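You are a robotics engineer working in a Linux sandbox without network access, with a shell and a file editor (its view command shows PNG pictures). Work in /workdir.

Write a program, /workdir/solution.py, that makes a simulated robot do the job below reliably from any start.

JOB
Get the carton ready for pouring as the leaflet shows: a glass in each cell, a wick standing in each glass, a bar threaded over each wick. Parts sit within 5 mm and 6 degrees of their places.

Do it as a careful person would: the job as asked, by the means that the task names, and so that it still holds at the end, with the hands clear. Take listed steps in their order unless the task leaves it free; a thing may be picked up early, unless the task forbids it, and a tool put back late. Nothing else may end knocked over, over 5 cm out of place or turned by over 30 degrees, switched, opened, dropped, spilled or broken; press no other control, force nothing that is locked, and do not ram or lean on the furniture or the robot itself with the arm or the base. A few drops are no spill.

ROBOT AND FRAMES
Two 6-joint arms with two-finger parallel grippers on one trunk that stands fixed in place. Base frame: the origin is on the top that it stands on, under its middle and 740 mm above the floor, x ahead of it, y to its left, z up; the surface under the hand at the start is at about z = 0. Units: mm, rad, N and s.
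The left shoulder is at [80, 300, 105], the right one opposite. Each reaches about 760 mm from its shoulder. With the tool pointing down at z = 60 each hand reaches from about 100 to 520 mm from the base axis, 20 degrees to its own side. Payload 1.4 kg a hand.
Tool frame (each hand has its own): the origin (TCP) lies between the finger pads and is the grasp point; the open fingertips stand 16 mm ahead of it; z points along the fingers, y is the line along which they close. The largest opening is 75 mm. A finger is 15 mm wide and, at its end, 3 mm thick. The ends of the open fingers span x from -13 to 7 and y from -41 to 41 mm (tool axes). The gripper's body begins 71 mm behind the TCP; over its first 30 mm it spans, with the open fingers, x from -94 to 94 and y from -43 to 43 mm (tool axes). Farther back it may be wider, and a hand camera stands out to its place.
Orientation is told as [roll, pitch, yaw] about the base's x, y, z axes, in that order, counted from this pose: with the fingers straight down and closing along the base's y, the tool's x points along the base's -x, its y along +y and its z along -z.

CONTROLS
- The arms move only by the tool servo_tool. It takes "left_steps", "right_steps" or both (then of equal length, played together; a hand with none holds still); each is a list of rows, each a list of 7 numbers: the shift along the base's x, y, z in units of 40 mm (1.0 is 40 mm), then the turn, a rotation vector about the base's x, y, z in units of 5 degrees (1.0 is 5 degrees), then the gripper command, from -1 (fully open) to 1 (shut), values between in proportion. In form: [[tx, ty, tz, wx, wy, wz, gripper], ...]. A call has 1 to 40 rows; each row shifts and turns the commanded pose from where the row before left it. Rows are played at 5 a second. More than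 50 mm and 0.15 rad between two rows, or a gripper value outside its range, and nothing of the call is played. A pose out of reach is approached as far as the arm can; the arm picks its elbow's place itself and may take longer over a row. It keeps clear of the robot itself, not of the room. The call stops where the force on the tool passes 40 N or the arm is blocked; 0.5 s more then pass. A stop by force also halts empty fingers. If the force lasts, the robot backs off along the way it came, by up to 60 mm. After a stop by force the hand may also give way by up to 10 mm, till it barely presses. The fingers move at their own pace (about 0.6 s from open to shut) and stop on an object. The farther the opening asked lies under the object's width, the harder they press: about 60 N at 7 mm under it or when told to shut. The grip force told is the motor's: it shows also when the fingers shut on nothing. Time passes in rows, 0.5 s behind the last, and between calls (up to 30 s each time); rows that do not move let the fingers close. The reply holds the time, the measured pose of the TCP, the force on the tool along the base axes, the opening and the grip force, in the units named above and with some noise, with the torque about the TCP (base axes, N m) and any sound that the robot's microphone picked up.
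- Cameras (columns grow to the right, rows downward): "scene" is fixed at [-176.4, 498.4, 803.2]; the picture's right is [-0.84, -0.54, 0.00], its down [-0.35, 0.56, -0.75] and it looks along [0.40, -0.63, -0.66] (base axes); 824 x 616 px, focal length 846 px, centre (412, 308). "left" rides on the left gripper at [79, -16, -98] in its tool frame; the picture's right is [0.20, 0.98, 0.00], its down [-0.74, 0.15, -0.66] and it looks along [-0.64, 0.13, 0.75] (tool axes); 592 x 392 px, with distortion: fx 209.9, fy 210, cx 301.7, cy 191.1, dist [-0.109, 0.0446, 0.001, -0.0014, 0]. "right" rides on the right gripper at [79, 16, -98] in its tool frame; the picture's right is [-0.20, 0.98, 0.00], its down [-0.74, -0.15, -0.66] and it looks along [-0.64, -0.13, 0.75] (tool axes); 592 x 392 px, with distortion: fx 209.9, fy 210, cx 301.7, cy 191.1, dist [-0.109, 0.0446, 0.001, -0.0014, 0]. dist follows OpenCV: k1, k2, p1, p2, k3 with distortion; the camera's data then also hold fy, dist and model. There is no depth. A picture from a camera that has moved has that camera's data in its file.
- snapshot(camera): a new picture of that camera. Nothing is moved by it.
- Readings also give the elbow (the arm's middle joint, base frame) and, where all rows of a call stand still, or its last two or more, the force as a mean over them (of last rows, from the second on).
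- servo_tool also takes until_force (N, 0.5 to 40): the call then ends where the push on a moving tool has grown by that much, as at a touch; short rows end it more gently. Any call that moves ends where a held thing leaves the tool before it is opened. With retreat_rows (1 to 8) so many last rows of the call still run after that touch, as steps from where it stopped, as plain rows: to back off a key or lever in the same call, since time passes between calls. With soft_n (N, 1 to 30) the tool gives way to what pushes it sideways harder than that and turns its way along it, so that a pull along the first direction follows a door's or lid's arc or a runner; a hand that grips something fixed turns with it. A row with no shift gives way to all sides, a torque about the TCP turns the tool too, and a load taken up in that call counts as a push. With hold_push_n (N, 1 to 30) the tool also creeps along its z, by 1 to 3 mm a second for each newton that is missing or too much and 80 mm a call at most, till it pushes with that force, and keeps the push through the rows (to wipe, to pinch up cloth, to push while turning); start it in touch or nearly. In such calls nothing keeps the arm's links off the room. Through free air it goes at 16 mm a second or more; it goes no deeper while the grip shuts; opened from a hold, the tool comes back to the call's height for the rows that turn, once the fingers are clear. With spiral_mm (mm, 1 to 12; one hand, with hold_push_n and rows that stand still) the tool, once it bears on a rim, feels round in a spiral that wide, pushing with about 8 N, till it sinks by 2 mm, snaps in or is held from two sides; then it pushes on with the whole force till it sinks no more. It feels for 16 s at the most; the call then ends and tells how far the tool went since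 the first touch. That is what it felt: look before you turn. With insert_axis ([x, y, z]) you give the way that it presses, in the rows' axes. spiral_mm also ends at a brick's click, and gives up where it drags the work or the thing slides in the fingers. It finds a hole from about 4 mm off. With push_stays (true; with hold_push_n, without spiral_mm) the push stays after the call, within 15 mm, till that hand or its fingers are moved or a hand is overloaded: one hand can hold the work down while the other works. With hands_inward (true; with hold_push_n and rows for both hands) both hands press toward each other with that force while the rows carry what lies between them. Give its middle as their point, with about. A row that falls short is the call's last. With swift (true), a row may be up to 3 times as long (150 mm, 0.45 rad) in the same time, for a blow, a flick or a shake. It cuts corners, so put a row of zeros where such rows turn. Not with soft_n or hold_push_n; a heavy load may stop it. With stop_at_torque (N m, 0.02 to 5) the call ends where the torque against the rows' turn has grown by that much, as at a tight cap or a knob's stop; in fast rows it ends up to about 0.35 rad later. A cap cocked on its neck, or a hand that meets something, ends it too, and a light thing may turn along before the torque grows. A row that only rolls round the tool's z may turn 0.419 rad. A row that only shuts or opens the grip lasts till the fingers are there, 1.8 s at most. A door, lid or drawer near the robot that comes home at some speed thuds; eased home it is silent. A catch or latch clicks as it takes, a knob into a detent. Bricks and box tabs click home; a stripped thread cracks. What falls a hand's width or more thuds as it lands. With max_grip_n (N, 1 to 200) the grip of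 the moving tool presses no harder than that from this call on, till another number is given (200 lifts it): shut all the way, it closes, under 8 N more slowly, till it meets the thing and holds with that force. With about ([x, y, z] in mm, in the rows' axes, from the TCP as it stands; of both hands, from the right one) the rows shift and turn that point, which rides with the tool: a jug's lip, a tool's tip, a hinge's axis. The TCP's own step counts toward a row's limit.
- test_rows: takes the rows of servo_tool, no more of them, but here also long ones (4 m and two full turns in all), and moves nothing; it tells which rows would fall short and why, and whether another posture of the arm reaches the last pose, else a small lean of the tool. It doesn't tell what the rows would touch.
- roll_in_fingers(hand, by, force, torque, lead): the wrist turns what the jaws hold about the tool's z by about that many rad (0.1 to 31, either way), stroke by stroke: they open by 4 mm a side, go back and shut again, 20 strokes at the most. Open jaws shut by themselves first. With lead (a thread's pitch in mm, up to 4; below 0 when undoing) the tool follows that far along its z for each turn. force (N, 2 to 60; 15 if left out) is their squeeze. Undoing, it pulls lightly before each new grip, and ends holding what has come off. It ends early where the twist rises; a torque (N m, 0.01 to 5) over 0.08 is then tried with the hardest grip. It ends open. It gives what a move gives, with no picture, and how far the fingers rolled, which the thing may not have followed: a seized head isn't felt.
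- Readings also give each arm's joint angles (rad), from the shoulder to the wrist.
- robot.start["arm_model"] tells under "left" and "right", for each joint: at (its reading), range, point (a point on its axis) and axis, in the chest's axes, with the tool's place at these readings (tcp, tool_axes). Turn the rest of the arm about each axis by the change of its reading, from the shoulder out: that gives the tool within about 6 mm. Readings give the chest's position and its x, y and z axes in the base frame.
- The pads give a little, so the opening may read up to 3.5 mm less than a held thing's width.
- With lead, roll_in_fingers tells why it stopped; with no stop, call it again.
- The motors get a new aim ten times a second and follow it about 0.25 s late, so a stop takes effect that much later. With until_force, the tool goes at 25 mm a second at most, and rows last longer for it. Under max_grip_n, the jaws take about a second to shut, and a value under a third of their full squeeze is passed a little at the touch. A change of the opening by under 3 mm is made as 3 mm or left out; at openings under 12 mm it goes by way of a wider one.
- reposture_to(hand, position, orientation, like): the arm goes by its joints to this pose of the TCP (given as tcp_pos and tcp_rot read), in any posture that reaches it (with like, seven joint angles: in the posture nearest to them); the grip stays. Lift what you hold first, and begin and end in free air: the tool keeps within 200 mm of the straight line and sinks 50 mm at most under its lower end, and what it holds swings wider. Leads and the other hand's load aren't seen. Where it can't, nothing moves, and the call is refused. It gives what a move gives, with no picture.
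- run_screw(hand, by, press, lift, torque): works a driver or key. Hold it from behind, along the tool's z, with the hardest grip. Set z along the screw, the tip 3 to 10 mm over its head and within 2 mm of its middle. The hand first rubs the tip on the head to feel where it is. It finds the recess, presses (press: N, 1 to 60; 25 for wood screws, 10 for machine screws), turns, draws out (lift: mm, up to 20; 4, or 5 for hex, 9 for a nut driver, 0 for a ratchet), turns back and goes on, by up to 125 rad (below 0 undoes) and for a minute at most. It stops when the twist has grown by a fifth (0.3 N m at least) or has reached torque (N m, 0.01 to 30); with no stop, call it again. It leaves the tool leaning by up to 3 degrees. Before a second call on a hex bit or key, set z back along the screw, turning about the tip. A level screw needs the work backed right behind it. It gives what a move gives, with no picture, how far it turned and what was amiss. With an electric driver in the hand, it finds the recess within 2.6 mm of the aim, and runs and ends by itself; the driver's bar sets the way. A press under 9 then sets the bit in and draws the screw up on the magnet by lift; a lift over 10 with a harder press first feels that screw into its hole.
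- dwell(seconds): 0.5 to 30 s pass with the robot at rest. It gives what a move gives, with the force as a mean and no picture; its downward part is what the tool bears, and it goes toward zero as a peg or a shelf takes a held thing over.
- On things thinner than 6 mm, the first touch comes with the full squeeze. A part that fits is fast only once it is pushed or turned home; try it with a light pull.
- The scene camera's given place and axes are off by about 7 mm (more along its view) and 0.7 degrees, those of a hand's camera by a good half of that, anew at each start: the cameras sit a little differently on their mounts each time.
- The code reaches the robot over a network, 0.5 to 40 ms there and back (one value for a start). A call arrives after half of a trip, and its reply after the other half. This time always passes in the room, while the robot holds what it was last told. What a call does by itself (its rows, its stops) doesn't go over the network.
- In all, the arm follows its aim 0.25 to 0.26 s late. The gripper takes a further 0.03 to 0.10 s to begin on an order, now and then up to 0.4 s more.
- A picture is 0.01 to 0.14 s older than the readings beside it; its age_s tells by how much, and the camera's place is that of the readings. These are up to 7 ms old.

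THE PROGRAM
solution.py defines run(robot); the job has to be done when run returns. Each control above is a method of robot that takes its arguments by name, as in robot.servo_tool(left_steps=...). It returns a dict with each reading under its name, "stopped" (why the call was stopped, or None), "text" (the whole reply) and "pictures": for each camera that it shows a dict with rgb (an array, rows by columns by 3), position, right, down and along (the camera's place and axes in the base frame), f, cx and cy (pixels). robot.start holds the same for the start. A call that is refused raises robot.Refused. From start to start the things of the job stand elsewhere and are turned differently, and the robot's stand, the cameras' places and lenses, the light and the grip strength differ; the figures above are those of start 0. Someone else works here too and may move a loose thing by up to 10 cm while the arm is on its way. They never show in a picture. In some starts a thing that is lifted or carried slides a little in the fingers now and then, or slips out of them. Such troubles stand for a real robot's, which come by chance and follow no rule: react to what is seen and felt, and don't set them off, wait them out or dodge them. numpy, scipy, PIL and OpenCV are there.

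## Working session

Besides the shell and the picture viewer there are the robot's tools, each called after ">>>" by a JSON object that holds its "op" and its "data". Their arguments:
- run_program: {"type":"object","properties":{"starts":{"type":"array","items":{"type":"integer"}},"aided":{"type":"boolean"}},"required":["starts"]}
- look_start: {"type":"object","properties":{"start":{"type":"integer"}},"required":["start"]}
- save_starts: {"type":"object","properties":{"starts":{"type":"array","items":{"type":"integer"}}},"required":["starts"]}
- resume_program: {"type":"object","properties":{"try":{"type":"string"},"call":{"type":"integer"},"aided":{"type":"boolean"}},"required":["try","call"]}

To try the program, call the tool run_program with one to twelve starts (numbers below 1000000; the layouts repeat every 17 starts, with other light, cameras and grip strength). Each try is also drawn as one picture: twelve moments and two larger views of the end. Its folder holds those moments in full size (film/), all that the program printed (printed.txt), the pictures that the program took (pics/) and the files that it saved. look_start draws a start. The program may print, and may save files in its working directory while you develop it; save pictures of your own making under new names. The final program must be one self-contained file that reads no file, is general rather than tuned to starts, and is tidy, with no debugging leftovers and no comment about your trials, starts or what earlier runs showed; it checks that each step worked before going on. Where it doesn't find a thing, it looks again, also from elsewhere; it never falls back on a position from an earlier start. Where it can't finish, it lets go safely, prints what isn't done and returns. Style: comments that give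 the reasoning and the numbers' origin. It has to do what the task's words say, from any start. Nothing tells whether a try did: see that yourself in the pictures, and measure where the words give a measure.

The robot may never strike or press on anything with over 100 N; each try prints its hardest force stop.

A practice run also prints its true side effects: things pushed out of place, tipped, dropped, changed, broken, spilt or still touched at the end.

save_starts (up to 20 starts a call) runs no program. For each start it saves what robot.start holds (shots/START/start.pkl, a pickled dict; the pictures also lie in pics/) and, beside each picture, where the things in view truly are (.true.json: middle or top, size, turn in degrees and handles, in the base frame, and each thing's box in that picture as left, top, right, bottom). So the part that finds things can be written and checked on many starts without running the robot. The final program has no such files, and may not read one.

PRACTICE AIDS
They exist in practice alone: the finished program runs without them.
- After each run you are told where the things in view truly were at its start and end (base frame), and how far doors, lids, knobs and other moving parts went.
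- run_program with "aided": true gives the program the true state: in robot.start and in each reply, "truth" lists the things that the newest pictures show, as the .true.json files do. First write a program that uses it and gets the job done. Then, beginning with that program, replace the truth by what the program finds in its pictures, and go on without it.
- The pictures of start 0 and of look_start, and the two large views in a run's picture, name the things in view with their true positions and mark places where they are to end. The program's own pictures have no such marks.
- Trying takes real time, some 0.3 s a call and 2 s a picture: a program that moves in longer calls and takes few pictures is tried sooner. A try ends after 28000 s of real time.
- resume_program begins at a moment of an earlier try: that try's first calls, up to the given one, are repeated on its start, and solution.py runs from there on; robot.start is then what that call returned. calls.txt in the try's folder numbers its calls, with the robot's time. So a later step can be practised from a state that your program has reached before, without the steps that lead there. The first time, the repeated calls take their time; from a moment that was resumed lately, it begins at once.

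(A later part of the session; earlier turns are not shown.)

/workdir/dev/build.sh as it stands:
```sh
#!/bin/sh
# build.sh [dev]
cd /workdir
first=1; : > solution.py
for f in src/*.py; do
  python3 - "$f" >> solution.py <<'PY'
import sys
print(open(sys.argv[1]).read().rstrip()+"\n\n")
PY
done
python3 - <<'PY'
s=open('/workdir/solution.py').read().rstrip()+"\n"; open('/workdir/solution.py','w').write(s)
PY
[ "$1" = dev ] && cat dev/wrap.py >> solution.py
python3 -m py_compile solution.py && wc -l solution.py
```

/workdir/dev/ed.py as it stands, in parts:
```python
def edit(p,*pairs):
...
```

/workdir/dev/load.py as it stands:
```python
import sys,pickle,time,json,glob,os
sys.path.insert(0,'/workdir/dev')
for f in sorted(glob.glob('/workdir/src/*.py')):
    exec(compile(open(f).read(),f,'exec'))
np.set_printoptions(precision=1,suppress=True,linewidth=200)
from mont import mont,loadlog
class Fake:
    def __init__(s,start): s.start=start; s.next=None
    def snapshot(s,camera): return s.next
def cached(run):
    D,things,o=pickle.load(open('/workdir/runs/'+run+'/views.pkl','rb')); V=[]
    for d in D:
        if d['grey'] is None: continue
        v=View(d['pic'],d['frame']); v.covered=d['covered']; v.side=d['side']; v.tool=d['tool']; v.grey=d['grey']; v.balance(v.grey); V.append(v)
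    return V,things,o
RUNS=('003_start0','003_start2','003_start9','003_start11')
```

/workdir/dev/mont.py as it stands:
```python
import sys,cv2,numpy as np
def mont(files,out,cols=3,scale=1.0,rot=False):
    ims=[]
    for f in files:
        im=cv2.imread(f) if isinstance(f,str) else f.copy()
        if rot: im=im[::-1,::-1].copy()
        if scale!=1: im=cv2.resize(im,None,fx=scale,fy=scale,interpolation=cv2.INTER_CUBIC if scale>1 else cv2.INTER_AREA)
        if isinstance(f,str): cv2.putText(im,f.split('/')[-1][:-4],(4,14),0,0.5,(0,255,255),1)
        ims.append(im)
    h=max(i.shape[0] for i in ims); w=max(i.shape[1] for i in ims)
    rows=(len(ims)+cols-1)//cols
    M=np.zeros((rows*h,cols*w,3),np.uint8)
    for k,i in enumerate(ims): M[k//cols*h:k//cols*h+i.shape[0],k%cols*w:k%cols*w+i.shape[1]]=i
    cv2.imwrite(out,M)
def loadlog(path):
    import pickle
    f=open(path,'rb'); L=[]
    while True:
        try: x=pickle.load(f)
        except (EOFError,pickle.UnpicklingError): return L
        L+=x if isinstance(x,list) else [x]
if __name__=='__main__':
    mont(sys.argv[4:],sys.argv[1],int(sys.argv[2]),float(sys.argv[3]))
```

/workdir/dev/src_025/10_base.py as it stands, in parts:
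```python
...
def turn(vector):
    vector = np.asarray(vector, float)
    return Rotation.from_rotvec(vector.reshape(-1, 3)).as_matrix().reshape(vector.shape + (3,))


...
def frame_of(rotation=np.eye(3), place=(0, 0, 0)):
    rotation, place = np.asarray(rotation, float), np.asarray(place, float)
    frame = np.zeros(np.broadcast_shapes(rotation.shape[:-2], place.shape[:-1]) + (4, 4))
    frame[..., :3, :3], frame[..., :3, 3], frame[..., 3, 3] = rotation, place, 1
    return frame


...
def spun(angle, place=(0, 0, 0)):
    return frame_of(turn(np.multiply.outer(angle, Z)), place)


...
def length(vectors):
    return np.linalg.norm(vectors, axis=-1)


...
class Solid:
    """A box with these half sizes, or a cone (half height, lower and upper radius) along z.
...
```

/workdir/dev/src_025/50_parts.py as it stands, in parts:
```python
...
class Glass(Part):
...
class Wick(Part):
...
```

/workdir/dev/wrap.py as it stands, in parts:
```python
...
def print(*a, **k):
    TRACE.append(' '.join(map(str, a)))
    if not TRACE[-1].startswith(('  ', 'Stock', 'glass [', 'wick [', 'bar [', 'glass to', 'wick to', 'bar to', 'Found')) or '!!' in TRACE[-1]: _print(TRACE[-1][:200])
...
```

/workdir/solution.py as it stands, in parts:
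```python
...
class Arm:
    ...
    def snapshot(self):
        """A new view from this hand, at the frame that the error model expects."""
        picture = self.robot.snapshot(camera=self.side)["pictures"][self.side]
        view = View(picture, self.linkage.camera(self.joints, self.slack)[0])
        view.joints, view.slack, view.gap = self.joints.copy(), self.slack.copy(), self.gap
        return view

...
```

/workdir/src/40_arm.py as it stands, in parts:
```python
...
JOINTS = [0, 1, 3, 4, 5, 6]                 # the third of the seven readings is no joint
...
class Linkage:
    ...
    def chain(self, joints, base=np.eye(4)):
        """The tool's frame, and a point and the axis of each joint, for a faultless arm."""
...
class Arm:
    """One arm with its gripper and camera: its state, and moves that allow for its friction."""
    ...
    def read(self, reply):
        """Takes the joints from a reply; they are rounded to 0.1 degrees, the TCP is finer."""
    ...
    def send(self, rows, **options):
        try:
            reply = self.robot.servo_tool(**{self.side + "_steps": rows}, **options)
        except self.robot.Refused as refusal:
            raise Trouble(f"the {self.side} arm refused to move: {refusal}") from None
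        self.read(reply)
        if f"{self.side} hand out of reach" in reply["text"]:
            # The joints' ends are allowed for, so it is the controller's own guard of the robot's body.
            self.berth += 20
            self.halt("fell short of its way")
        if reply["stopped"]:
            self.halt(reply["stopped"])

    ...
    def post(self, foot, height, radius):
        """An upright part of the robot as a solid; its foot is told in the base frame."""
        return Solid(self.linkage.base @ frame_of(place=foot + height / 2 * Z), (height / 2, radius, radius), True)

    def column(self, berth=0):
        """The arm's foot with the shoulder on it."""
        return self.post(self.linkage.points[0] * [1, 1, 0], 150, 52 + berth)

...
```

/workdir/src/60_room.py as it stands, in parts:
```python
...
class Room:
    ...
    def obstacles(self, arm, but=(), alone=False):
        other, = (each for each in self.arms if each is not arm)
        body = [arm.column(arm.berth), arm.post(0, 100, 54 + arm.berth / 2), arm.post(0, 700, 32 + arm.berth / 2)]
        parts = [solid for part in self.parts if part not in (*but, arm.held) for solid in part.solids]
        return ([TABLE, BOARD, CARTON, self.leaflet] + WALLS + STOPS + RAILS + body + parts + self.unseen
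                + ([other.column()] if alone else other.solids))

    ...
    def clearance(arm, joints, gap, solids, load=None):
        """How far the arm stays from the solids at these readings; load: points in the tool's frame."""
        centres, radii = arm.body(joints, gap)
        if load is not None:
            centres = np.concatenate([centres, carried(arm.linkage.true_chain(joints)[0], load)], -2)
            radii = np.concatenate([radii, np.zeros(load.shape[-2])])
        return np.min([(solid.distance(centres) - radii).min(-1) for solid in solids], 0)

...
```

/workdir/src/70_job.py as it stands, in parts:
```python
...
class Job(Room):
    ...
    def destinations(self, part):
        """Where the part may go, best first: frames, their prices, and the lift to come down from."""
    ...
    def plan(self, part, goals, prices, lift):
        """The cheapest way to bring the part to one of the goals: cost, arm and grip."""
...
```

View /tmp/m.png

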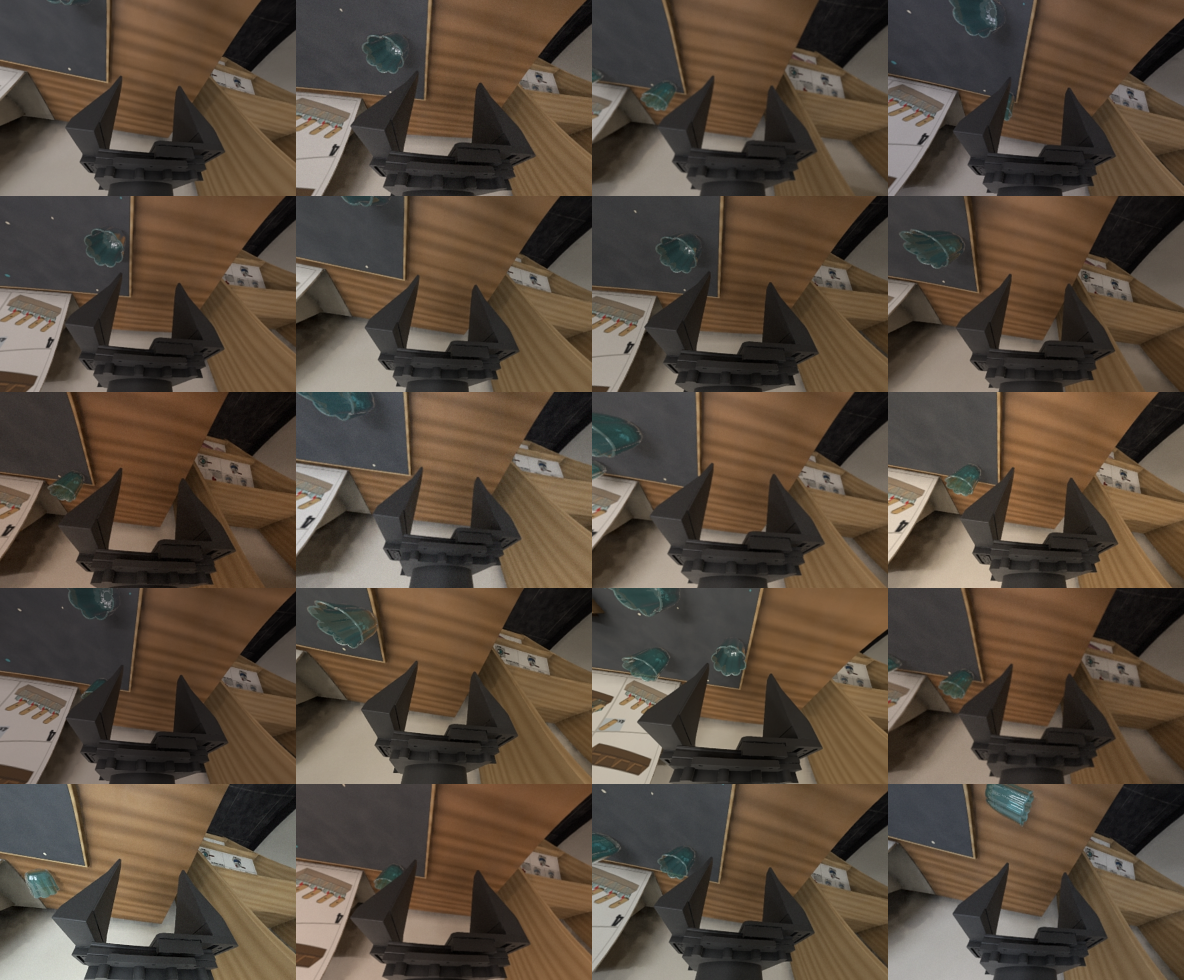

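```bash
cd /workdir && export OMP_NUM_THREADS=1 && grep -n "" runs/025_start300044/calls.txt | sed -n '244,275p' | cut -c1-130; python3 - <<'EOF'
exec(open('/workdir/dev/load.py').read())
L=loadlog('runs/025_start300044/log.pkl')
print([i for i,l in enumerate(L) if 'out of reach' in l[2].get('text','')])
st=L[0][2]; print(list(st))
EOF
ls dev; grep -n "resume\|Resum" dev/*.py | head
```

```text
244:244 414.4 s snapshot
245:245 414.4 s snapshot
246:246 421.0 s servo_tool
247:247 422.1 s servo_tool
248:248 423.2 s servo_tool
249:249 425.1 s servo_tool
250:250 428.1 s servo_tool
251:251 428.1 s snapshot
252:252 431.0 s servo_tool
253:253 431.0 s snapshot
254:254 436.8 s servo_tool
255:255 436.8 s snapshot
256:256 439.7 s servo_tool
257:257 439.7 s snapshot
258:258 439.7 s snapshot
259:259 451.6 s servo_tool
260:260 457.9 s servo_tool
261:261 457.9 s snapshot
262:262 459.6 s servo_tool
263:263 459.6 s snapshot
264:264 462.2 s servo_tool
265:265 463.8 s servo_tool
266:266 463.8 s snapshot
267:267 465.4 s servo_tool
268:268 466.1 s servo_tool
269:269 466.1 s snapshot
270:270 466.1 s snapshot
271:271 466.4 s snapshot
272:272 466.4 s snapshot
273:273 468.6 s servo_tool
274:274 470.1 s servo_tool
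275:275 471.6 s servo_tool
[290, 292]
['stopped', 'text', 'clock', 'left_tcp_pos', 'left_tcp_rot', 'left_contact_force', 'left_wrist_torque', 'left_finger_gap', 'left_grip_force', 'left_joint angles', 'left_elbow', 'right_tcp_pos', 'right_tcp_rot', 'right_contact_force', 'right_wrist_torque', 'right_finger_gap', 'right_grip_force', 'right_joint angles', 'right_elbow', 'chest position', 'chest axes', 'truth', 'pictures', 'arm_model']
aim.py
an1.py
an2.py
arm0.py
base0.py
body.py
body2.py
build.sh
c1.py
c2.py
cache.py
cam.py
cap.py
crop.py
d2.py
dr.py
dr2.py
drops
dry.py
e1.py
e2.py
e3.py
ed.py
exp_body.py
exp_resync.py
f1.py
f2.py
fb.py
fb2.py
fb3.py
g1.py
g2.py
g3.py
g4.py
g5.py
g6.py
g7.py
g8.py
inject.py
kin.py
l1.py
l2.py
load.py
loc.py
mkdrop.py
mksurv.py
mkviews.py
mont.py
msg.py
mv.py
mv2.py
p1.py
p2.py
park.py
pl.py
r1.py
r2.py
r3.py
relog.py
retrack.py
rp.py
s1.py
s2.py
s3.py
s4.py
s5.py
shot.py
sk.py
src_012
src_013
src_014
src_016
src_017
src_020
src_025
stat.py
surv
sv.py
sv1.py
sv2.py
sv3.py
t1.py
t2.py
t3.py
t4.py
t5.py
t6.py
t7.py
t8.py
t9.py
tb.py
tb0.py
tb1.py
tb2.py
tb3.py
tb4.py
tb5.py
trk0.py
tv.py
v1.py
wrap.py
x1.py
x2.py
```

```bash
cd /workdir && sed -n '88,128p' runs/025_start300044/trace.txt | grep -v "^      settle" | cut -c1-170; cat > dev/resume.py <<'EOF'


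# ---- resume wrapper: starts the whole program afresh from a moment of an earlier try ----
_run_logged = run
def run(robot):
    st = pickle.loads(__import__('base64').b64decode(START))
    r = robot.dwell(seconds=0.5)
    for side in ('left', 'right'):
        r = robot.reposture_to(hand=side, position=r[side + '_tcp_pos'], orientation=r[side + '_tcp_rot'], like=r[side + '_joint angles'])
    r = robot.dwell(seconds=0.5)
    st.update({k: v for k, v in r.items() if k.startswith(('left_', 'right_'))})
    for side in ('left', 'right'): st['pictures'][side]['rgb'] = np.zeros((392, 592, 3), np.uint8)
    s = robot.snapshot(camera='scene'); st['pictures']['scene'] = s['pictures']['scene']
    class Resumed:
        start, Refused = st, robot.Refused
        def __getattr__(self, name): return getattr(robot, name)
    _run_logged(Resumed())
EOF
cat > dev/mkresume.py <<'EOF'
import pickle,sys,base64
st=pickle.load(open('/workdir/runs/%s/log.pkl'%sys.argv[1],'rb'))[2]
for p in st['pictures'].values(): p['rgb']=None
open('/workdir/solution.py','a').write(open('/workdir/dev/resume.py').read()+'START=%r\n'%base64.b64encode(pickle.dumps(st)))
EOF
dev/build.sh dev; python3 dev/mkresume.py 025_start300044; ls -la solution.py
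```

```text
    #221 glass ok at [-71.3 208.3  60.2] moved [ 0.2 -0.3 -0.3] tilt 3 yaw -15 err [-0.3  1.3 -0.8] true tilt 0 yaw -150
    #226 glass ok at [-70.  210.5  45.7] moved [ 0.1 -0.4 -0.3] tilt 1 yaw -15 err [-0.   0.5 -0.3] true tilt 2 yaw -150
    #229 glass ok at [-70.1 210.   43.2] moved [ 0.1 -0.3 -0.3] tilt 1 yaw -15 err [-0.1  1.  -0.8] true tilt 2 yaw -150
    #232 glass ok at [-70.6 207.8  43. ] moved [-0.5 -2.2 -0. ] tilt 0 yaw -14 err [-0.6 -0.2 -0. ] true tilt 0 yaw -149
glass [-70.6 207.8  43. ] right fault inf 
    #235 glass ok at [-70.5 207.7  43. ] moved [ 0.1 -0.1 -0. ] tilt 0 yaw -15 err [-0.5 -0.3 -0. ] true tilt 0 yaw -149
    #237 glass ok at [-70.4 207.7  43. ] moved [ 0.  -0.1 -0. ] tilt 0 yaw -15 err [-0.4 -0.3 -0. ] true tilt 0 yaw -149
    #240 glass ok at [-70.4 207.7  43. ] moved [-0. -0. -0.] tilt 0 yaw -15 err [-0.4 -0.3 -0. ] true tilt 0 yaw -149
    #245 glass ok at [-70.9 204.7  66.5] moved [ 0.3 -0.   0. ] tilt 4 yaw -15 err [-0.9 -0.3 -0.5] true tilt 5 yaw -149
  !! call 246 stopped: stopped in row 12 (right hand): the held thing left the tool; the commanded pose is now the measured one
A step failed: the right arm stopped in row 12 (right hand): the held thing left the tool; the commanded pose is now the measured one
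Found [('glass', [-100.1, 67.1, 34.5], 1.45, 0.41)]
    #258 glass ok at [-0.6 30.3 46. ] moved [-0.2 -0.1  0. ] tilt 0 yaw 90 err [-0.6  0.3  0. ] true tilt 0 yaw -45
    #258 glass ok at [ 3.9 92.5 45.9] moved [ 4.1 -1.5 -0.1] tilt 0 yaw 48 err [-1.1  0.5 -0.1] true tilt 0 yaw 48
    #258 glass ok at [ -0.7 -94.2  46. ] moved [ 0.1  0.3 -0. ] tilt 0 yaw -46 err [ 0.3  0.8 -0. ] true tilt 0 yaw -90
Stock: [('glass', [-0.6, 30.3, 46.0], 0.4), ('glass', [3.9, 92.5, 45.9], 3.1), ('glass', [-0.7, -94.2, 46.0], 0.5)]
glass [ 3.9 92.5 45.9] right fault 0.79 
    #261 glass ok at [ 3.9 92.4 45.8] moved [-0.  -0.1 -0.1] tilt 0 yaw 48 err [-1.1  0.4 -0.2] true tilt 0 yaw 48
    #263 glass ok at [ 4.  92.4 45.8] moved [ 0.1 -0.  -0. ] tilt 0 yaw 48 err [-1.   0.4 -0.2] true tilt 0 yaw 48
    #266 glass ok at [ 4.  92.4 45.8] moved [ 0. -0.  0.] tilt 0 yaw 48 err [-1.   0.4 -0.2] true tilt 0 yaw 48
    #270 glass ok at [ 4.  92.3 45.9] moved [-0.1 -0.1 -0. ] tilt 0 yaw 48 err [-1.   0.3 -0.1] true tilt 0 yaw 48
glass to [ 0. 93. 46.]
    #272 glass ok at [ 4.1 92.3 45.8] moved [-0.1 -0.1 -0. ] tilt 1 yaw 48 err [-0.9  0.3 -0.2] true tilt 0 yaw 48
    #277 glass ok at [-0.1 93.5 48.6] moved [-0.1 -0.  -0. ] tilt 0 yaw 45 err [-0.1  0.5 -0.4] true tilt 1 yaw 45
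    #280 glass ok at [-0.2 93.4 48.2] moved [-0.1 -0.1 -0. ] tilt 0 yaw 45 err [-0.2  0.4 -0.8] true tilt 1 yaw 45
    #282 glass ok at [-0.2 93.4 48.1] moved [-0.1 -0.1 -0. ] tilt 0 yaw 45 err [-0.2  0.4 -0.9] true tilt 1 yaw 45
    #285 glass ok at [-0.6 93.2 45.8] moved [-0.1 -0.1 -0. ] tilt 0 yaw 45 err [-0.6  0.2 -0.2] true tilt 1 yaw 45
    #288 glass ok at [-1.  93.3 46. ] moved [-0.4  0.1 -0. ] tilt 0 yaw 45 err [-1.   0.3 -0. ] true tilt 0 yaw 45
glass [-100.1   67.1   34.5] right fault inf 
    #291 glass MOVED at [-105.8   62.9   34.4] moved [-5.7 -4.2 -0.1] tilt 83 yaw -75 err [-5.8 -4.1  0.4] true tilt 84 yaw -72
    #299 glass MOVED at [-100.    67.4   34.5] moved [5.8 4.6 0.1] tilt 83 yaw -75 err [0.  0.4 0.5] true tilt 84 yaw -72
    #307 glass ok at [-99.8  67.4  34.5] moved [ 0.2 -0.   0. ] tilt 83 yaw -75 err [0.2 0.4 0.5] true tilt 84 yaw -72
    #312 glass ok at [-100.4   68.8   52.2] moved [0.4 0.5 0.5] tilt 82 yaw -69 err [-0.4  0.8 -0.8] true tilt 84 yaw -67
2228 solution.py
-rw-r--r-- 1 agent agent 127338 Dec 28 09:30 solution.py
```

>>> {"op": "resume_program", "data": {"try": "025_start300044", "call": 288, "aided": true}}

```text
start 300044: the program ran to its end; ended at 1362 s after 549 calls; force stops 0; side effects: none; picture: runs/029_start300044/film.png
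truly, at the start (base frame, mm): petal glass middle [160.0, 45.0, 43.0], turned -34.0 degrees; long wick middle [225.0, -415.0, 59.0], turned -90.0 degrees; centring bar middle [225.0, -515.0, 28.0], turned -90.0 degrees; petal glass middle [189.0, -94.0, 43.0], turned 32.0 degrees; long wick middle [285.0, -415.0, 59.0], turned -90.0 degrees; centring bar middle [285.0, -515.0, 28.0], turned -90.0 degrees; petal glass middle [535.0, 40.0, 21.0], turned -93.0 degrees; long wick middle [345.0, -415.0, 59.0], turned -90.0 degrees; centring bar middle [345.0, -515.0, 28.0], turned -90.0 degrees; petal glass middle [395.0, -328.0, 43.0], turned -142.0 degrees; long wick middle [405.0, -415.0, 59.0], turned -90.0 degrees; centring bar middle [405.0, -515.0, 28.0], turned -90.0 degrees; pouring carton middle [315.0, -220.0, 30.0], turned -90.0 degrees; dark grey work board middle [315.0, -220.0, 14.0], turned -90.0 degrees
truly, at the end (base frame, mm): petal glass middle [314.0, -315.0, 46.0], turned -90.0 degrees; long wick middle [315.0, -191.0, 69.0], turned -39.0 degrees; centring bar middle [316.0, -253.0, 79.0], turned 1.0 degrees; petal glass middle [315.0, -127.0, 46.0], turned 45.0 degrees; long wick middle [315.0, -316.0, 69.0], turned -69.0 degrees; centring bar middle [314.0, -127.0, 79.0], turned 0.0 degrees; petal glass middle [316.0, -254.0, 46.0], turned -179.0 degrees; long wick middle [316.0, -253.0, 69.0], turned -63.0 degrees; centring bar middle [315.0, -315.0, 79.0], turned 0.0 degrees; petal glass middle [315.0, -190.0, 46.0], turned -45.0 degrees; centring bar middle [315.0, -191.0, 79.0], turned 0.0 degrees; pouring carton middle [315.0, -220.0, 30.0], turned -90.0 degrees; dark grey work board middle [315.0, -220.0, 14.0], turned -90.0 degrees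; wicking leaflet middle [593.0, -238.0, 133.0], turned -90.0 degrees
A step failed: the right arm fell short of its way
A step failed: the right arm cannot reach there
A step failed: the right arm fell short of its way
A step failed: the right arm fell short of its way
  !! call 447 stopped: stopped in row 5 (right hand): the held thing left the tool; the commanded pose is now the measured one
A step failed: the right arm stopped in row 5 (right hand): the held thing left the tool; the commanded pose is now the measured one
The carton is ready.
calls 545 pictures 275 clock 1362.5 cpu 233 MB 461
```

```bash
cd /workdir && grep -v "^    #\|^      settle" runs/029_start300044/trace.txt | cut -c1-200 | head -60; export OMP_NUM_THREADS=1; python3 - <<'EOF'
exec(open('/workdir/dev/load.py').read())
L=loadlog('runs/029_start300044/log.pkl'); st=pickle.load(open('runs/025_start300044/log.pkl','rb'))[2]
a=Arm(Fake(st),'right'); a.linkage.errors=0*a.linkage.errors
for i,l in enumerate(L):
    if 'out of reach' in l[2].get('text',''):
        q=np.array(l[2]['right_joint angles'])[JOINTS]; T,P,_=a.linkage.chain(q)
        print(i,len(l[1]['right_steps']),[x for x in l[2]['text'].split('\n') if 'reach' in x][0][60:],q.round(2).tolist(),'tcp',T[:3,3],'w',P[3],P[4],'elbow',P[2],[Room.clearance(a,q,75,[s]).round() for s in (a.column(),a.post(0,100,54),a.post(0,700,32))])
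EOF
```

```text
Found [('glass', [-0.8, -94.5, 46.1], 0.0, 0.59), ('glass', [-1.2, 93.5, 46.1], 0.0, 0.5), ('glass', [-0.6, 30.5, 45.9], 0.0, 0.47), ('glass', [-99.9, 68.2, 34.6], 1.49, 0.39), ('wick', [30.1, -194.8,
glass [-99.9  68.2  34.6] right fault inf 
A step failed: the right arm fell short of its way
A step failed: the right arm cannot reach there
A step failed: the right arm fell short of its way
A step failed: the right arm fell short of its way
Found [('glass', [-99.8, 67.7, 34.6], 1.48, 0.42)]
Stock: [('glass', [-1.0, -94.2, 46.1], 0.2), ('glass', [-1.1, 93.3, 46.1], 0.6), ('glass', [-1.0, 30.4, 46.0], 0.4)]
glass [-99.8  67.7  34.6] left fault inf 
glass to [-105.   210.    34.5]
Found [('glass', [-104.2, 208.3, 34.5], 1.47, 0.37)]
Stock: [('glass', [-1.0, -94.2, 46.1], 0.2), ('glass', [-1.0, 93.6, 46.0], 0.5), ('glass', [-0.4, 31.1, 46.0], 1.1)]
glass [-104.2  208.3   34.5] right fault inf 
glass to [-105.  240.   43.]
glass [-106.9  238.3   43. ] right fault inf 
glass to [  0. -31.  46.]
Stock: [('glass', [-0.9, -94.4, 46.0], 0.1), ('glass', [-0.9, 93.5, 46.0], 0.4), ('glass', [-0.6, 30.5, 46.0], 0.5), ('glass', [0.6, -33.2, 45.9], 0.7)]
wick [ -89.9 -194.5   59.2] right fault inf 
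wick to [-0.3 30.8 69. ]
wick [ -29.7 -195.2   59.1] right fault inf 
wick to [ -0.5 -93.7  69. ]
wick [  29.9 -194.9   59.1] right fault inf 
wick to [  0.3 -32.1  69. ]
wick [  90.2 -194.9   59.3] right fault inf 
wick to [-0.5 93.2 69. ]
Stock: [('glass', [-0.9, -94.3, 45.9], 0.1), ('glass', [-1.1, 93.2, 46.1], 0.6), ('glass', [-0.8, 30.4, 46.0], 0.5), ('wick', [0.9, -32.3, 69.1], 0.5), ('wick', [-1.0, 93.4, 69.1], 0.5), ('wick', [-0.
bar [ -90.  -294.6   28.3] right fault inf 
bar to [  0.4 -32.   79. ]
bar [ -29.8 -294.5   28.5] right fault inf 
bar to [-0.7 93.2 79. ]
bar [  30.1 -294.6   28.4] right fault inf 
  !! call 447 stopped: stopped in row 5 (right hand): the held thing left the tool; the commanded pose is now the measured one
A step failed: the right arm stopped in row 5 (right hand): the held thing left the tool; the commanded pose is now the measured one
Found [('bar', [36.2, -277.2, 28.3], 0.0, 0.62)]
Stock: [('glass', [-1.0, -94.9, 45.9], 0.3), ('glass', [-1.1, 93.2, 46.1], 0.6), ('glass', [-0.5, 30.5, 46.0], 0.4), ('wick', [0.7, -32.2, 69.1], 0.3), ('wick', [-1.0, 93.3, 69.2], 0.5), ('wick', [-1.
bar [  36.2 -277.2   28.3] right fault inf 
bar to [ -0.6 -94.4  79. ]
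bar [  89.6 -295.    28.4] right fault inf 
bar to [-0.5 30.4 79. ]
Stock: [('glass', [-1.1, -94.7, 45.9], 0.3), ('glass', [-0.9, 94.1, 46.1], 0.4), ('glass', [-0.5, 30.5, 46.0], 0.4), ('wick', [0.9, -32.4, 69.3], 0.7), ('wick', [-1.2, 93.5, 69.3], 0.1), ('wick', [-1.
The carton is ready.
calls 545 pictures 275 clock 1362.5 cpu 233 MB 461
41 19 ow 4 (row 4: the arm would meet the robot's body; short by 4.0 mm and 0.017 rad) [1.05, -1.2, 2.79, 0.53, 1.9, 0.28] tcp [ 194.9 -148.6   96.1] w [  69.7 -282.8  255. ] [ 111.3 -210.1  250.1] elbow [ -52.3 -496.6  199.9] [np.float64(15.0), np.float64(121.0), np.float64(138.0)]
43 16 ow 2 (row 2: the arm would meet the robot's body; short by 6.0 mm and 0.07 rad) [1.05, -1.2, 2.79, 0.53, 1.9, 0.28] tcp [ 194.9 -148.    96.5] w [  69.8 -282.6  255.3] [ 111.5 -210.   250.4] elbow [ -52.4 -496.3  200.4] [np.float64(15.0), np.float64(121.0), np.float64(137.0)]
45 29 ow 3 (row 3: the arm would meet the robot's body; short by 14.0 mm and 0.035 rad) [1.04, -1.27, 2.79, 0.53, 1.9, 0.27] tcp [ 197.1 -149.7  110.4] w [  64.4 -292.3  255.3] [ 107.1 -220.1  256.8] elbow [ -58.2 -500.3  182.2] [np.float64(17.0), np.float64(127.0), np.float64(140.0)]
```

```bash
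cd /workdir && export OMP_NUM_THREADS=1 && cat > dev/pl2.py <<'EOF'
# pl2.py: plans for every glass of the 17 layouts, by berth
exec(open('/workdir/dev/load.py').read())
_p=print
def truth(d):
    T={}
    for f in glob.glob(d+'/pics/*.true.json'):
        t=json.load(open(f)); t=t if isinstance(t,list) else t.get('things',t)
        for x in t: T[(x['name'],tuple(np.round(x['centre'])))]=x
    return list(T.values())
for n in range(int(sys.argv[1]),int(sys.argv[2])):
    d='shots/%d'%n; st=pickle.load(open(d+'/start.pkl','rb')); T=truth(d)
    c=np.array([t for t in T if 'board' in t['name']][0]['centre'])*[1,1,0]
    job=Job(Fake(st)); job.unseen=[]
    for a in job.arms: a.linkage.given_base=frame_of(place=-c); a.linkage.errors=0*a.linkage.errors
    job.leaflet=Solid(frame_of(place=(215,0,0))@frame_of(turn(np.radians(27)*Y))@frame_of(place=(60,0,110)),(63,212,190))
    G=[]
    for t in T:
        if 'glass' in t['name']:
            p=np.array(t['centre'])-c
            if t.get('tilt',0)>30: print(n,'lying',t); continue
            G.append(Glass(spun(np.radians(t['yaw']),p)))
    job.parts=G+[Wick(frame_of(place=(x,-195,59))) for x in (-90,-30,30,90)]
    for g in G:
        if min(length((g.place-a.shoulder)[:2]) for a in job.arms)>260 and length((g.place+c)[:2])>220: continue
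        out=[]
        for b in (0,20,35):
            for a in job.arms: a.berth=b
            goals,prices,lift=next(job.destinations(g)); cost,arm,grip=job.plan(g,goals,prices,lift); out.append((round(float(cost),1),arm and arm.side))
        print(n,(g.place+c)[:2],out,flush=True)
EOF
(python3 dev/pl2.py 0 9 > /tmp/a.txt 2>&1 &  python3 dev/pl2.py 9 17 > /tmp/b.txt 2>&1; wait); cut -c1-200 /tmp/a.txt /tmp/b.txt
```

```text
0 [156.  25.] [(3.2, 'right'), (3.2, 'right'), (3.2, 'right')]
1 [219. 134.] [(4.0, 'left'), (4.0, 'left'), (4.0, 'left')]
1 [ 278. -164.] [(3.2, 'right'), (3.2, 'right'), (3.2, 'right')]
3 lying {'name': 'petal glass', 'centre': [258.0, 211.0, 21.0], 'size': [52.0, 49.0, 60.0], 'yaw': 172.0, 'tilt': 84, 'foot_top_z': [-17.0, 59.0], 'box': [87, -218, 265, -50]}
4 [195. -89.] [(3.1, 'right'), (3.1, 'right'), (3.1, 'right')]
6 [222. 173.] [(4.6, 'left'), (4.6, 'left'), (4.6, 'left')]
8 [173.  37.] [(3.2, 'right'), (3.2, 'right'), (3.2, 'right')]
9 [ 235. -149.] [(3.1, 'right'), (3.2, 'right'), (3.2, 'right')]
11 lying {'name': 'petal glass', 'centre': [535.0, 40.0, 21.0], 'size': [52.0, 49.0, 60.0], 'yaw': -93.0, 'tilt': 84, 'foot_top_z': [-17.0, 59.0], 'box': [55, 168, 122, 227]}
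11 [160.  45.] [(3.2, 'right'), (3.2, 'right'), (3.2, 'right')]
11 [189. -94.] [(3.1, 'right'), (3.1, 'right'), (3.1, 'right')]
12 [226. 187.] [(4.0, 'left'), (4.0, 'left'), (4.0, 'left')]
13 lying {'name': 'petal glass', 'centre': [152.0, 5.0, 21.0], 'size': [52.0, 49.0, 60.0], 'yaw': 150.0, 'tilt': 83, 'foot_top_z': [-12.0, 55.0]}
14 lying {'name': 'petal glass', 'centre': [339.0, 228.0, 21.0], 'size': [52.0, 49.0, 60.0], 'yaw': -6.0, 'tilt': 84, 'foot_top_z': [-6.0, 49.0], 'box': [195, -19, 296, 85]}
14 [201.  35.] [(3.2, 'right'), (3.2, 'right'), (3.2, 'right')]
14 [ 198. -114.] [(3.1, 'right'), (3.1, 'right'), (3.2, 'right')]
15 [ 209. -190.] [(3.2, 'right'), (3.3, 'right'), (3.3, 'right')]
16 lying {'name': 'petal glass', 'centre': [133.0, 18.0, 21.0], 'size': [52.0, 49.0, 60.0], 'yaw': -90.0, 'tilt': 84, 'foot_top_z': [-17.0, 59.0]}
```

```bash
cd /workdir && python3 - <<'EOF'
exec(open('dev/ed.py').read())
edit('src/40_arm.py',
('self.berth += 20','self.berth += 15'))
edit('src/60_room.py',
('''        body = [arm.column(arm.berth), arm.post(0, 100, 54 + arm.berth / 2), arm.post(0, 700, 32 + arm.berth / 2)]
''','''        # The controller ends a move when the hand is some 20 mm from the arm's own foot.
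        body = [arm.column(20 + arm.berth), arm.post(0, 100, 54 + arm.berth / 2), arm.post(0, 700, 32 + arm.berth / 2)]
'''))
EOF
awk 'length>120{print FILENAME": "FNR}' src/*.py; cat dev/inject.py; dev/build.sh dev; cat dev/inject.py >> solution.py; python3 -c "print([(n,n%17) for n in (3012,3005,3008,3009,3010)])"
```

```text
# ---- development: lets parts go in mid-air, to test the recovery ----
_play = Arm.play_rows
DROPS = {'glass': 1, 'wick': 1, 'bar': 2}; RNG = []
def play_dropping(self, commands):
    if not RNG: RNG.append(np.random.default_rng(int(abs(np.array(ROBOT.start['pictures']['scene']['position']).sum()) * 1000)))
    if self.held and DROPS[str(self.held)] and len(commands) > 5 and np.ptp(np.array(commands), axis=0).max() > 0.03:
        k = RNG[0].geometric(1 / 50)
        if k < len(commands):
            DROPS[str(self.held)] -= 1
            _play(self, commands[:k + 1])
            g = float(np.clip(1 - 2 * (self.gap + 12) / WIDEST, -1, 1))
            print('!! call', len(ROBOT.log), 'dropping', self.held, (self.tool @ self.hold)[:3, 3].round())
            self.send([[0] * 6 + [g]] * 4); self.send([[0] * 6 + [1]] * 8)
            raise Trouble('injected drop')
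    return _play(self, commands)
Arm.play_rows = play_dropping
2229 solution.py
[(3012, 3), (3005, 13), (3008, 16), (3009, 0), (3010, 1)]
```

>>> {"op": "run_program", "data": {"starts": [3012,3005,3008,3009,3010], "aided": true}}

```text
start 3012: the program ran to its end; ended at 1312 s after 561 calls; force stops 0; side effects: none; picture: runs/030_start3012/film.png
truly, at the start (base frame, mm): petal glass middle [258.0, 211.0, 21.0], turned 172.0 degrees; long wick middle [275.0, -415.0, 59.0], turned -90.0 degrees; centring bar middle [275.0, -515.0, 28.0], turned -90.0 degrees; petal glass middle [266.0, -89.0, 43.0], turned 87.0 degrees; long wick middle [335.0, -415.0, 59.0], turned -90.0 degrees; centring bar middle [335.0, -515.0, 28.0], turned -90.0 degrees; petal glass middle [496.0, 122.0, 43.0], turned 104.0 degrees; long wick middle [395.0, -415.0, 59.0], turned -90.0 degrees; centring bar middle [395.0, -515.0, 28.0], turned -90.0 degrees; petal glass middle [364.0, -10.0, 43.0], turned -58.0 degrees; long wick middle [455.0, -415.0, 59.0], turned -90.0 degrees; centring bar middle [455.0, -515.0, 28.0], turned -90.0 degrees; pouring carton middle [365.0, -220.0, 30.0], turned -90.0 degrees; dark grey work board middle [365.0, -220.0, 14.0], turned -90.0 degrees
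truly, at the end (base frame, mm): petal glass middle [258.0, 211.0, 21.0], turned 172.0 degrees; long wick middle [275.0, -415.0, 59.0], turned -90.0 degrees; centring bar middle [275.0, -515.0, 28.0], turned -90.0 degrees; petal glass middle [306.0, -69.0, 34.0], turned 134.0 degrees; long wick middle [335.0, -415.0, 59.0], turned -90.0 degrees; centring bar middle [335.0, -515.0, 28.0], turned -90.0 degrees; petal glass middle [496.0, 122.0, 43.0], turned 104.0 degrees; long wick middle [395.0, -415.0, 59.0], turned -90.0 degrees; centring bar middle [395.0, -515.0, 28.0], turned -90.0 degrees; petal glass middle [364.0, -10.0, 43.0], turned -59.0 degrees; long wick middle [455.0, -415.0, 59.0], turned -90.0 degrees; centring bar middle [455.0, -515.0, 28.0], turned -90.0 degrees; pouring carton middle [365.0, -220.0, 30.0], turned -90.0 degrees; dark grey work board middle [365.0, -220.0, 14.0], turned -90.0 degrees; wicking leaflet middle [637.0, -199.0, 133.0], turned -90.0 degrees
!! call 49 dropping glass [-95. 118.  85.]
A step failed: injected drop
A step failed: the glass is not where it should be
A step failed: the glass is not where it should be
A step failed: the glass is not where it should be
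A step failed: the left arm is held up at the glass
A step failed: the left arm is held up at the glass
A step failed: the glass is not where it should be
A step failed: the glass is not where it should be
A step failed: the glass is not where it should be
A step failed: the glass is not where it should be
A step failed: the glass is not where it should be
A step failed: the glass is not where it should be
A step failed: the glass is not where it should be
A step failed: the glass is not where it should be
A step failed: the glass is not where it should be
A step failed: the glass is not where it should be
A step failed: the glass is not where it should be
A step failed: the glass is not where it should be
A step failed: the glass is not where it should be
A step failed: the glass is not where it should be
A step failed: the glass is not where it should be
A step failed: the glass is not where it should be
A step failed: the glass is not where it should be
A step failed: the glass is not where it should be
A step failed: the glass is not where it should be
A step failed: the glass is not where it should be
A step failed: the glass is not where it should be
A step failed: the glass is not where it should be
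A step failed: the glass is not where it should be
A step failed: the glass is not where it should be
A step failed: the glass is not where it should be
A step failed: the glass is not where it should be
Traceback (most recent call last):
  File "solution.py", line 2195, in work_logged
    try: _work(self)
         ~~~~~^^^^^^
  File "solution.py", line 2100, in work
    raise Trouble("too many steps have failed")
<run_path>.Trouble: too many steps have failed

Giving up: too many steps have failed
Not done: cell 1 from the rack has no well placed glass, wick, bar.
Not done: cell 2 from the rack has no well placed glass, wick, bar.
Not done: cell 3 from the rack has no well placed glass, wick, bar.
Not done: cell 4 from the rack has no well placed glass, wick, bar.
calls 562 pictures 223 clock 1312.2 cpu 332 MB 466

start 3005: the program ran to its end; ended at 1135 s after 773 calls; force stops 0; side effects: none; picture: runs/030_start3005/film.png
truly, at the start (base frame, mm): petal glass middle [152.0, 5.0, 21.0], turned 150.0 degrees; long wick middle [275.0, -315.0, 59.0], turned -90.0 degrees; centring bar middle [275.0, -415.0, 28.0], turned -90.0 degrees; petal glass middle [249.0, -79.0, 43.0], turned 163.0 degrees; long wick middle [335.0, -315.0, 59.0], turned -90.0 degrees; centring bar middle [335.0, -415.0, 28.0], turned -90.0 degrees; petal glass middle [449.0, 180.0, 43.0], turned -109.0 degrees; long wick middle [395.0, -315.0, 59.0], turned -90.0 degrees; centring bar middle [395.0, -415.0, 28.0], turned -90.0 degrees; petal glass middle [466.0, 17.0, 43.0], turned 151.0 degrees; long wick middle [455.0, -315.0, 59.0], turned -90.0 degrees; centring bar middle [455.0, -415.0, 28.0], turned -90.0 degrees; pouring carton middle [365.0, -120.0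, 30.0], turned -90.0 degrees; dark grey work board middle [365.0, -120.0, 14.0], turned -90.0 degrees; wicking leaflet middle [640.0, -138.0, 133.0], turned -89.0 degrees
truly, at the end (base frame, mm): petal glass middle [364.0, -151.0, 46.0], turned 45.0 degrees; long wick middle [365.0, -213.0, 69.0], turned -70.0 degrees; centring bar middle [365.0, -27.0, 79.0], turned 0.0 degrees; petal glass middle [365.0, -213.0, 46.0], turned 137.0 degrees; long wick middle [365.0, -150.0, 69.0], turned -65.0 degrees; centring bar middle [366.0, -214.0, 79.0], turned -1.0 degrees; petal glass middle [366.0, -89.0, 46.0], turned 180.0 degrees; long wick middle [366.0, -90.0, 69.0], turned -55.0 degrees; centring bar middle [365.0, -151.0, 79.0], turned 0.0 degrees; petal glass middle [365.0, -26.0, 46.0], turned 135.0 degrees; long wick middle [365.0, -26.0, 69.0], turned -43.0 degrees; centring bar middle [365.0, -90.0, 79.0], turned 0.0 degrees; pouring carton middle [365.0, -120.0, 30.0], turned -90.0 degrees; dark grey work board middle [365.0, -120.0, 14.0], turned -90.0 degrees; wicking leaflet middle [640.0, -138.0, 133.0], turned -89.0 degrees
!! call 48 dropping glass [-103.   18.   72.]
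A step failed: injected drop
!! call 322 dropping wick [ -94. -194.   80.]
A step failed: injected drop
!! call 497 dropping bar [ -19. -151.  123.]
A step failed: injected drop
!! call 547 dropping bar [  0. -92.  82.]
A step failed: injected drop
The carton is ready.
calls 774 pictures 398 clock 1135.3 cpu 277 MB 469

start 3008: the program ran to its end; ended at 1176 s after 746 calls; force stops 0; side effects: none; picture: runs/030_start3008/film.png
truly, at the start (base frame, mm): petal glass middle [133.0, 18.0, 21.0], turned -90.0 degrees; long wick middle [275.0, -315.0, 59.0], turned -90.0 degrees; centring bar middle [275.0, -415.0, 28.0], turned -90.0 degrees; petal glass middle [284.0, 40.0, 43.0], turned -130.0 degrees; long wick middle [335.0, -315.0, 59.0], turned -90.0 degrees; centring bar middle [335.0, -415.0, 28.0], turned -90.0 degrees; petal glass middle [373.0, 229.0, 43.0], turned 62.0 degrees; long wick middle [395.0, -315.0, 59.0], turned -90.0 degrees; centring bar middle [395.0, -415.0, 28.0], turned -90.0 degrees; petal glass middle [471.0, -168.0, 43.0], turned -106.0 degrees; long wick middle [455.0, -315.0, 59.0], turned -90.0 degrees; centring bar middle [455.0, -415.0, 28.0], turned -90.0 degrees; pouring carton middle [365.0, -120.0, 30.0], turned -90.0 degrees; dark grey work board middle [365.0, -120.0, 14.0], turned -90.0 degrees; wicking leaflet middle [635.0, -120.0, 133.0], turned -90.0 degrees
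truly, at the end (base frame, mm): petal glass middle [365.0, -150.0, 46.0], turned 90.0 degrees; long wick middle [365.0, -212.0, 69.0], turned -72.0 degrees; centring bar middle [365.0, -212.0, 79.0], turned 0.0 degrees; petal glass middle [366.0, -89.0, 46.0], turned -180.0 degrees; centring bar middle [365.0, -150.0, 79.0], turned 0.0 degrees; petal glass middle [366.0, -26.0, 46.0], turned -135.0 degrees; long wick middle [365.0, -149.0, 69.0], turned -57.0 degrees; centring bar middle [365.0, -89.0, 79.0], turned 0.0 degrees; petal glass middle [365.0, -212.0, 46.0], turned -135.0 degrees; pouring carton middle [365.0, -120.0, 30.0], turned -90.0 degrees; dark grey work board middle [365.0, -120.0, 14.0], turned -90.0 degrees; wicking leaflet middle [635.0, -120.0, 133.0], turned -90.0 degrees
!! call 138 dropping glass [  0. -30.  48.]
A step failed: injected drop
A step failed: the glass is not where it should be
!! call 366 dropping wick [ -92. -194.   70.]
A step failed: injected drop
!! call 523 dropping bar [  0. -91. 142.]
A step failed: injected drop
!! call 631 dropping bar [ 78. -88. 119.]
A step failed: injected drop
The carton is ready.
calls 747 pictures 375 clock 1175.5 cpu 302 MB 464

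start 3009: the program ran to its end; ended at 2021 s after 1045 calls; force stops 0; side effects: none; picture: runs/030_start3009/film.png
truly, at the start (base frame, mm): petal glass middle [248.0, 32.0, 43.0], turned -2.0 degrees; long wick middle [225.0, -365.0, 59.0], turned -90.0 degrees; centring bar middle [225.0, -465.0, 28.0], turned -90.0 degrees; petal glass middle [156.0, 25.0, 43.0], turned 49.0 degrees; long wick middle [285.0, -365.0, 59.0], turned -90.0 degrees; centring bar middle [285.0, -465.0, 28.0], turned -90.0 degrees; petal glass middle [313.0, 172.0, 43.0], turned 80.0 degrees; long wick middle [345.0, -365.0, 59.0], turned -90.0 degrees; centring bar middle [345.0, -465.0, 28.0], turned -90.0 degrees; petal glass middle [410.0, -97.0, 43.0], turned -88.0 degrees; long wick middle [405.0, -365.0, 59.0], turned -90.0 degrees; centring bar middle [405.0, -465.0, 28.0], turned -90.0 degrees; pouring carton middle [315.0, -170.0, 30.0], turned -90.0 degrees; dark grey work board middle [315.0, -170.0, 14.0], turned -90.0 degrees; wicking leaflet middle [590.0, -198.0, 133.0], turned -90.0 degrees
truly, at the end (base frame, mm): petal glass middle [317.0, -262.0, 46.0], turned -90.0 degrees; long wick middle [315.0, -263.0, 69.0], turned -58.0 degrees; centring bar middle [316.0, -263.0, 79.0], turned 0.0 degrees; petal glass middle [316.0, -138.0, 46.0], turned 45.0 degrees; long wick middle [316.0, -77.0, 69.0], turned -41.0 degrees; centring bar middle [280.0, -223.0, 52.0], turned -17.0 degrees; petal glass middle [315.0, -76.0, 46.0], turned 90.0 degrees; long wick middle [317.0, -138.0, 69.0], turned -52.0 degrees; centring bar middle [316.0, -201.0, 79.0], turned 0.0 degrees; petal glass middle [315.0, -202.0, 46.0], turned -46.0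 degrees; long wick middle [316.0, -201.0, 69.0], turned -47.0 degrees; centring bar middle [317.0, -138.0, 79.0], turned 0.0 degrees; pouring carton middle [315.0, -170.0, 30.0], turned -90.0 degrees; dark grey work board middle [315.0, -170.0, 14.0], turned -90.0 degrees; wicking leaflet middle [590.0, -198.0, 133.0], turned -90.0 degrees
A step failed: the glass is not where it should be
!! call 175 dropping glass [-105.  149.   59.]
A step failed: injected drop
!! call 362 dropping wick [  28. -194.   85.]
A step failed: injected drop
!! call 519 dropping bar [-39. -50. 133.]
A step failed: injected drop
!! call 587 dropping bar [  78. -186.   96.]
A step failed: injected drop
A step failed: no arm can take the bar
Traceback (most recent call last):
  File "solution.py", line 2195, in work_logged
    try: _work(self)
         ~~~~~^^^^^^
  File "solution.py", line 2100, in work
    raise Trouble("too many steps have failed")
<run_path>.Trouble: too many steps have failed

Giving up: too many steps have failed
Not done: cell 4 from the rack has no well placed bar.
calls 1046 pictures 504 clock 2021.1 cpu 556 MB 583

start 3010: the program ran to its end; ended at 1265 s after 816 calls; force stops 0; side effects: none; picture: runs/030_start3010/film.png
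truly, at the start (base frame, mm): petal glass middle [219.0, 134.0, 43.0], turned 166.0 degrees; long wick middle [275.0, -315.0, 59.0], turned -90.0 degrees; centring bar middle [275.0, -415.0, 28.0], turned -90.0 degrees; petal glass middle [278.0, -164.0, 43.0], turned -120.0 degrees; long wick middle [335.0, -315.0, 59.0], turned -90.0 degrees; centring bar middle [335.0, -415.0, 28.0], turned -90.0 degrees; petal glass middle [389.0, 207.0, 43.0], turned 160.0 degrees; long wick middle [395.0, -315.0, 59.0], turned -90.0 degrees; centring bar middle [395.0, -415.0, 28.0], turned -90.0 degrees; petal glass middle [494.0, -183.0, 43.0], turned -73.0 degrees; long wick middle [455.0, -315.0, 59.0], turned -90.0 degrees; centring bar middle [455.0, -415.0, 28.0], turned -90.0 degrees; pouring carton middle [365.0, -120.0, 30.0], turned -90.0 degrees; dark grey work board middle [365.0, -120.0, 14.0], turned -90.0 degrees; wicking leaflet middle [640.0, -129.0, 133.0], turned -91.0 degrees
truly, at the end (base frame, mm): petal glass middle [364.0, -88.0, 46.0], turned 90.0 degrees; long wick middle [365.0, -26.0, 69.0], turned -70.0 degrees; centring bar middle [364.0, -26.0, 79.0], turned 0.0 degrees; petal glass middle [366.0, -212.0, 46.0], turned -135.0 degrees; long wick middle [365.0, -213.0, 69.0], turned -82.0 degrees; centring bar middle [366.0, -213.0, 79.0], turned 0.0 degrees; petal glass middle [365.0, -26.0, 46.0], turned -45.0 degrees; long wick middle [364.0, -152.0, 69.0], turned -61.0 degrees; centring bar middle [364.0, -151.0, 79.0], turned 0.0 degrees; petal glass middle [365.0, -150.0, 46.0], turned -90.0 degrees; long wick middle [365.0, -90.0, 69.0], turned -62.0 degrees; centring bar middle [364.0, -89.0, 79.0], turned 0.0 degrees; pouring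 carton middle [365.0, -120.0, 30.0], turned -90.0 degrees; dark grey work board middle [365.0, -120.0, 14.0], turned -90.0 degrees; wicking leaflet middle [640.0, -129.0, 133.0], turned -91.0 degrees
!! call 48 dropping glass [-90. -48.  64.]
A step failed: injected drop
!! call 228 dropping wick [ -79. -179.  106.]
A step failed: injected drop
!! call 537 dropping bar [ -92. -296.   52.]
A step failed: injected drop
!! call 567 dropping bar [ -18. -153.  123.]
A step failed: injected drop
The carton is ready.
calls 817 pictures 402 clock 1264.6 cpu 310 MB 457
```

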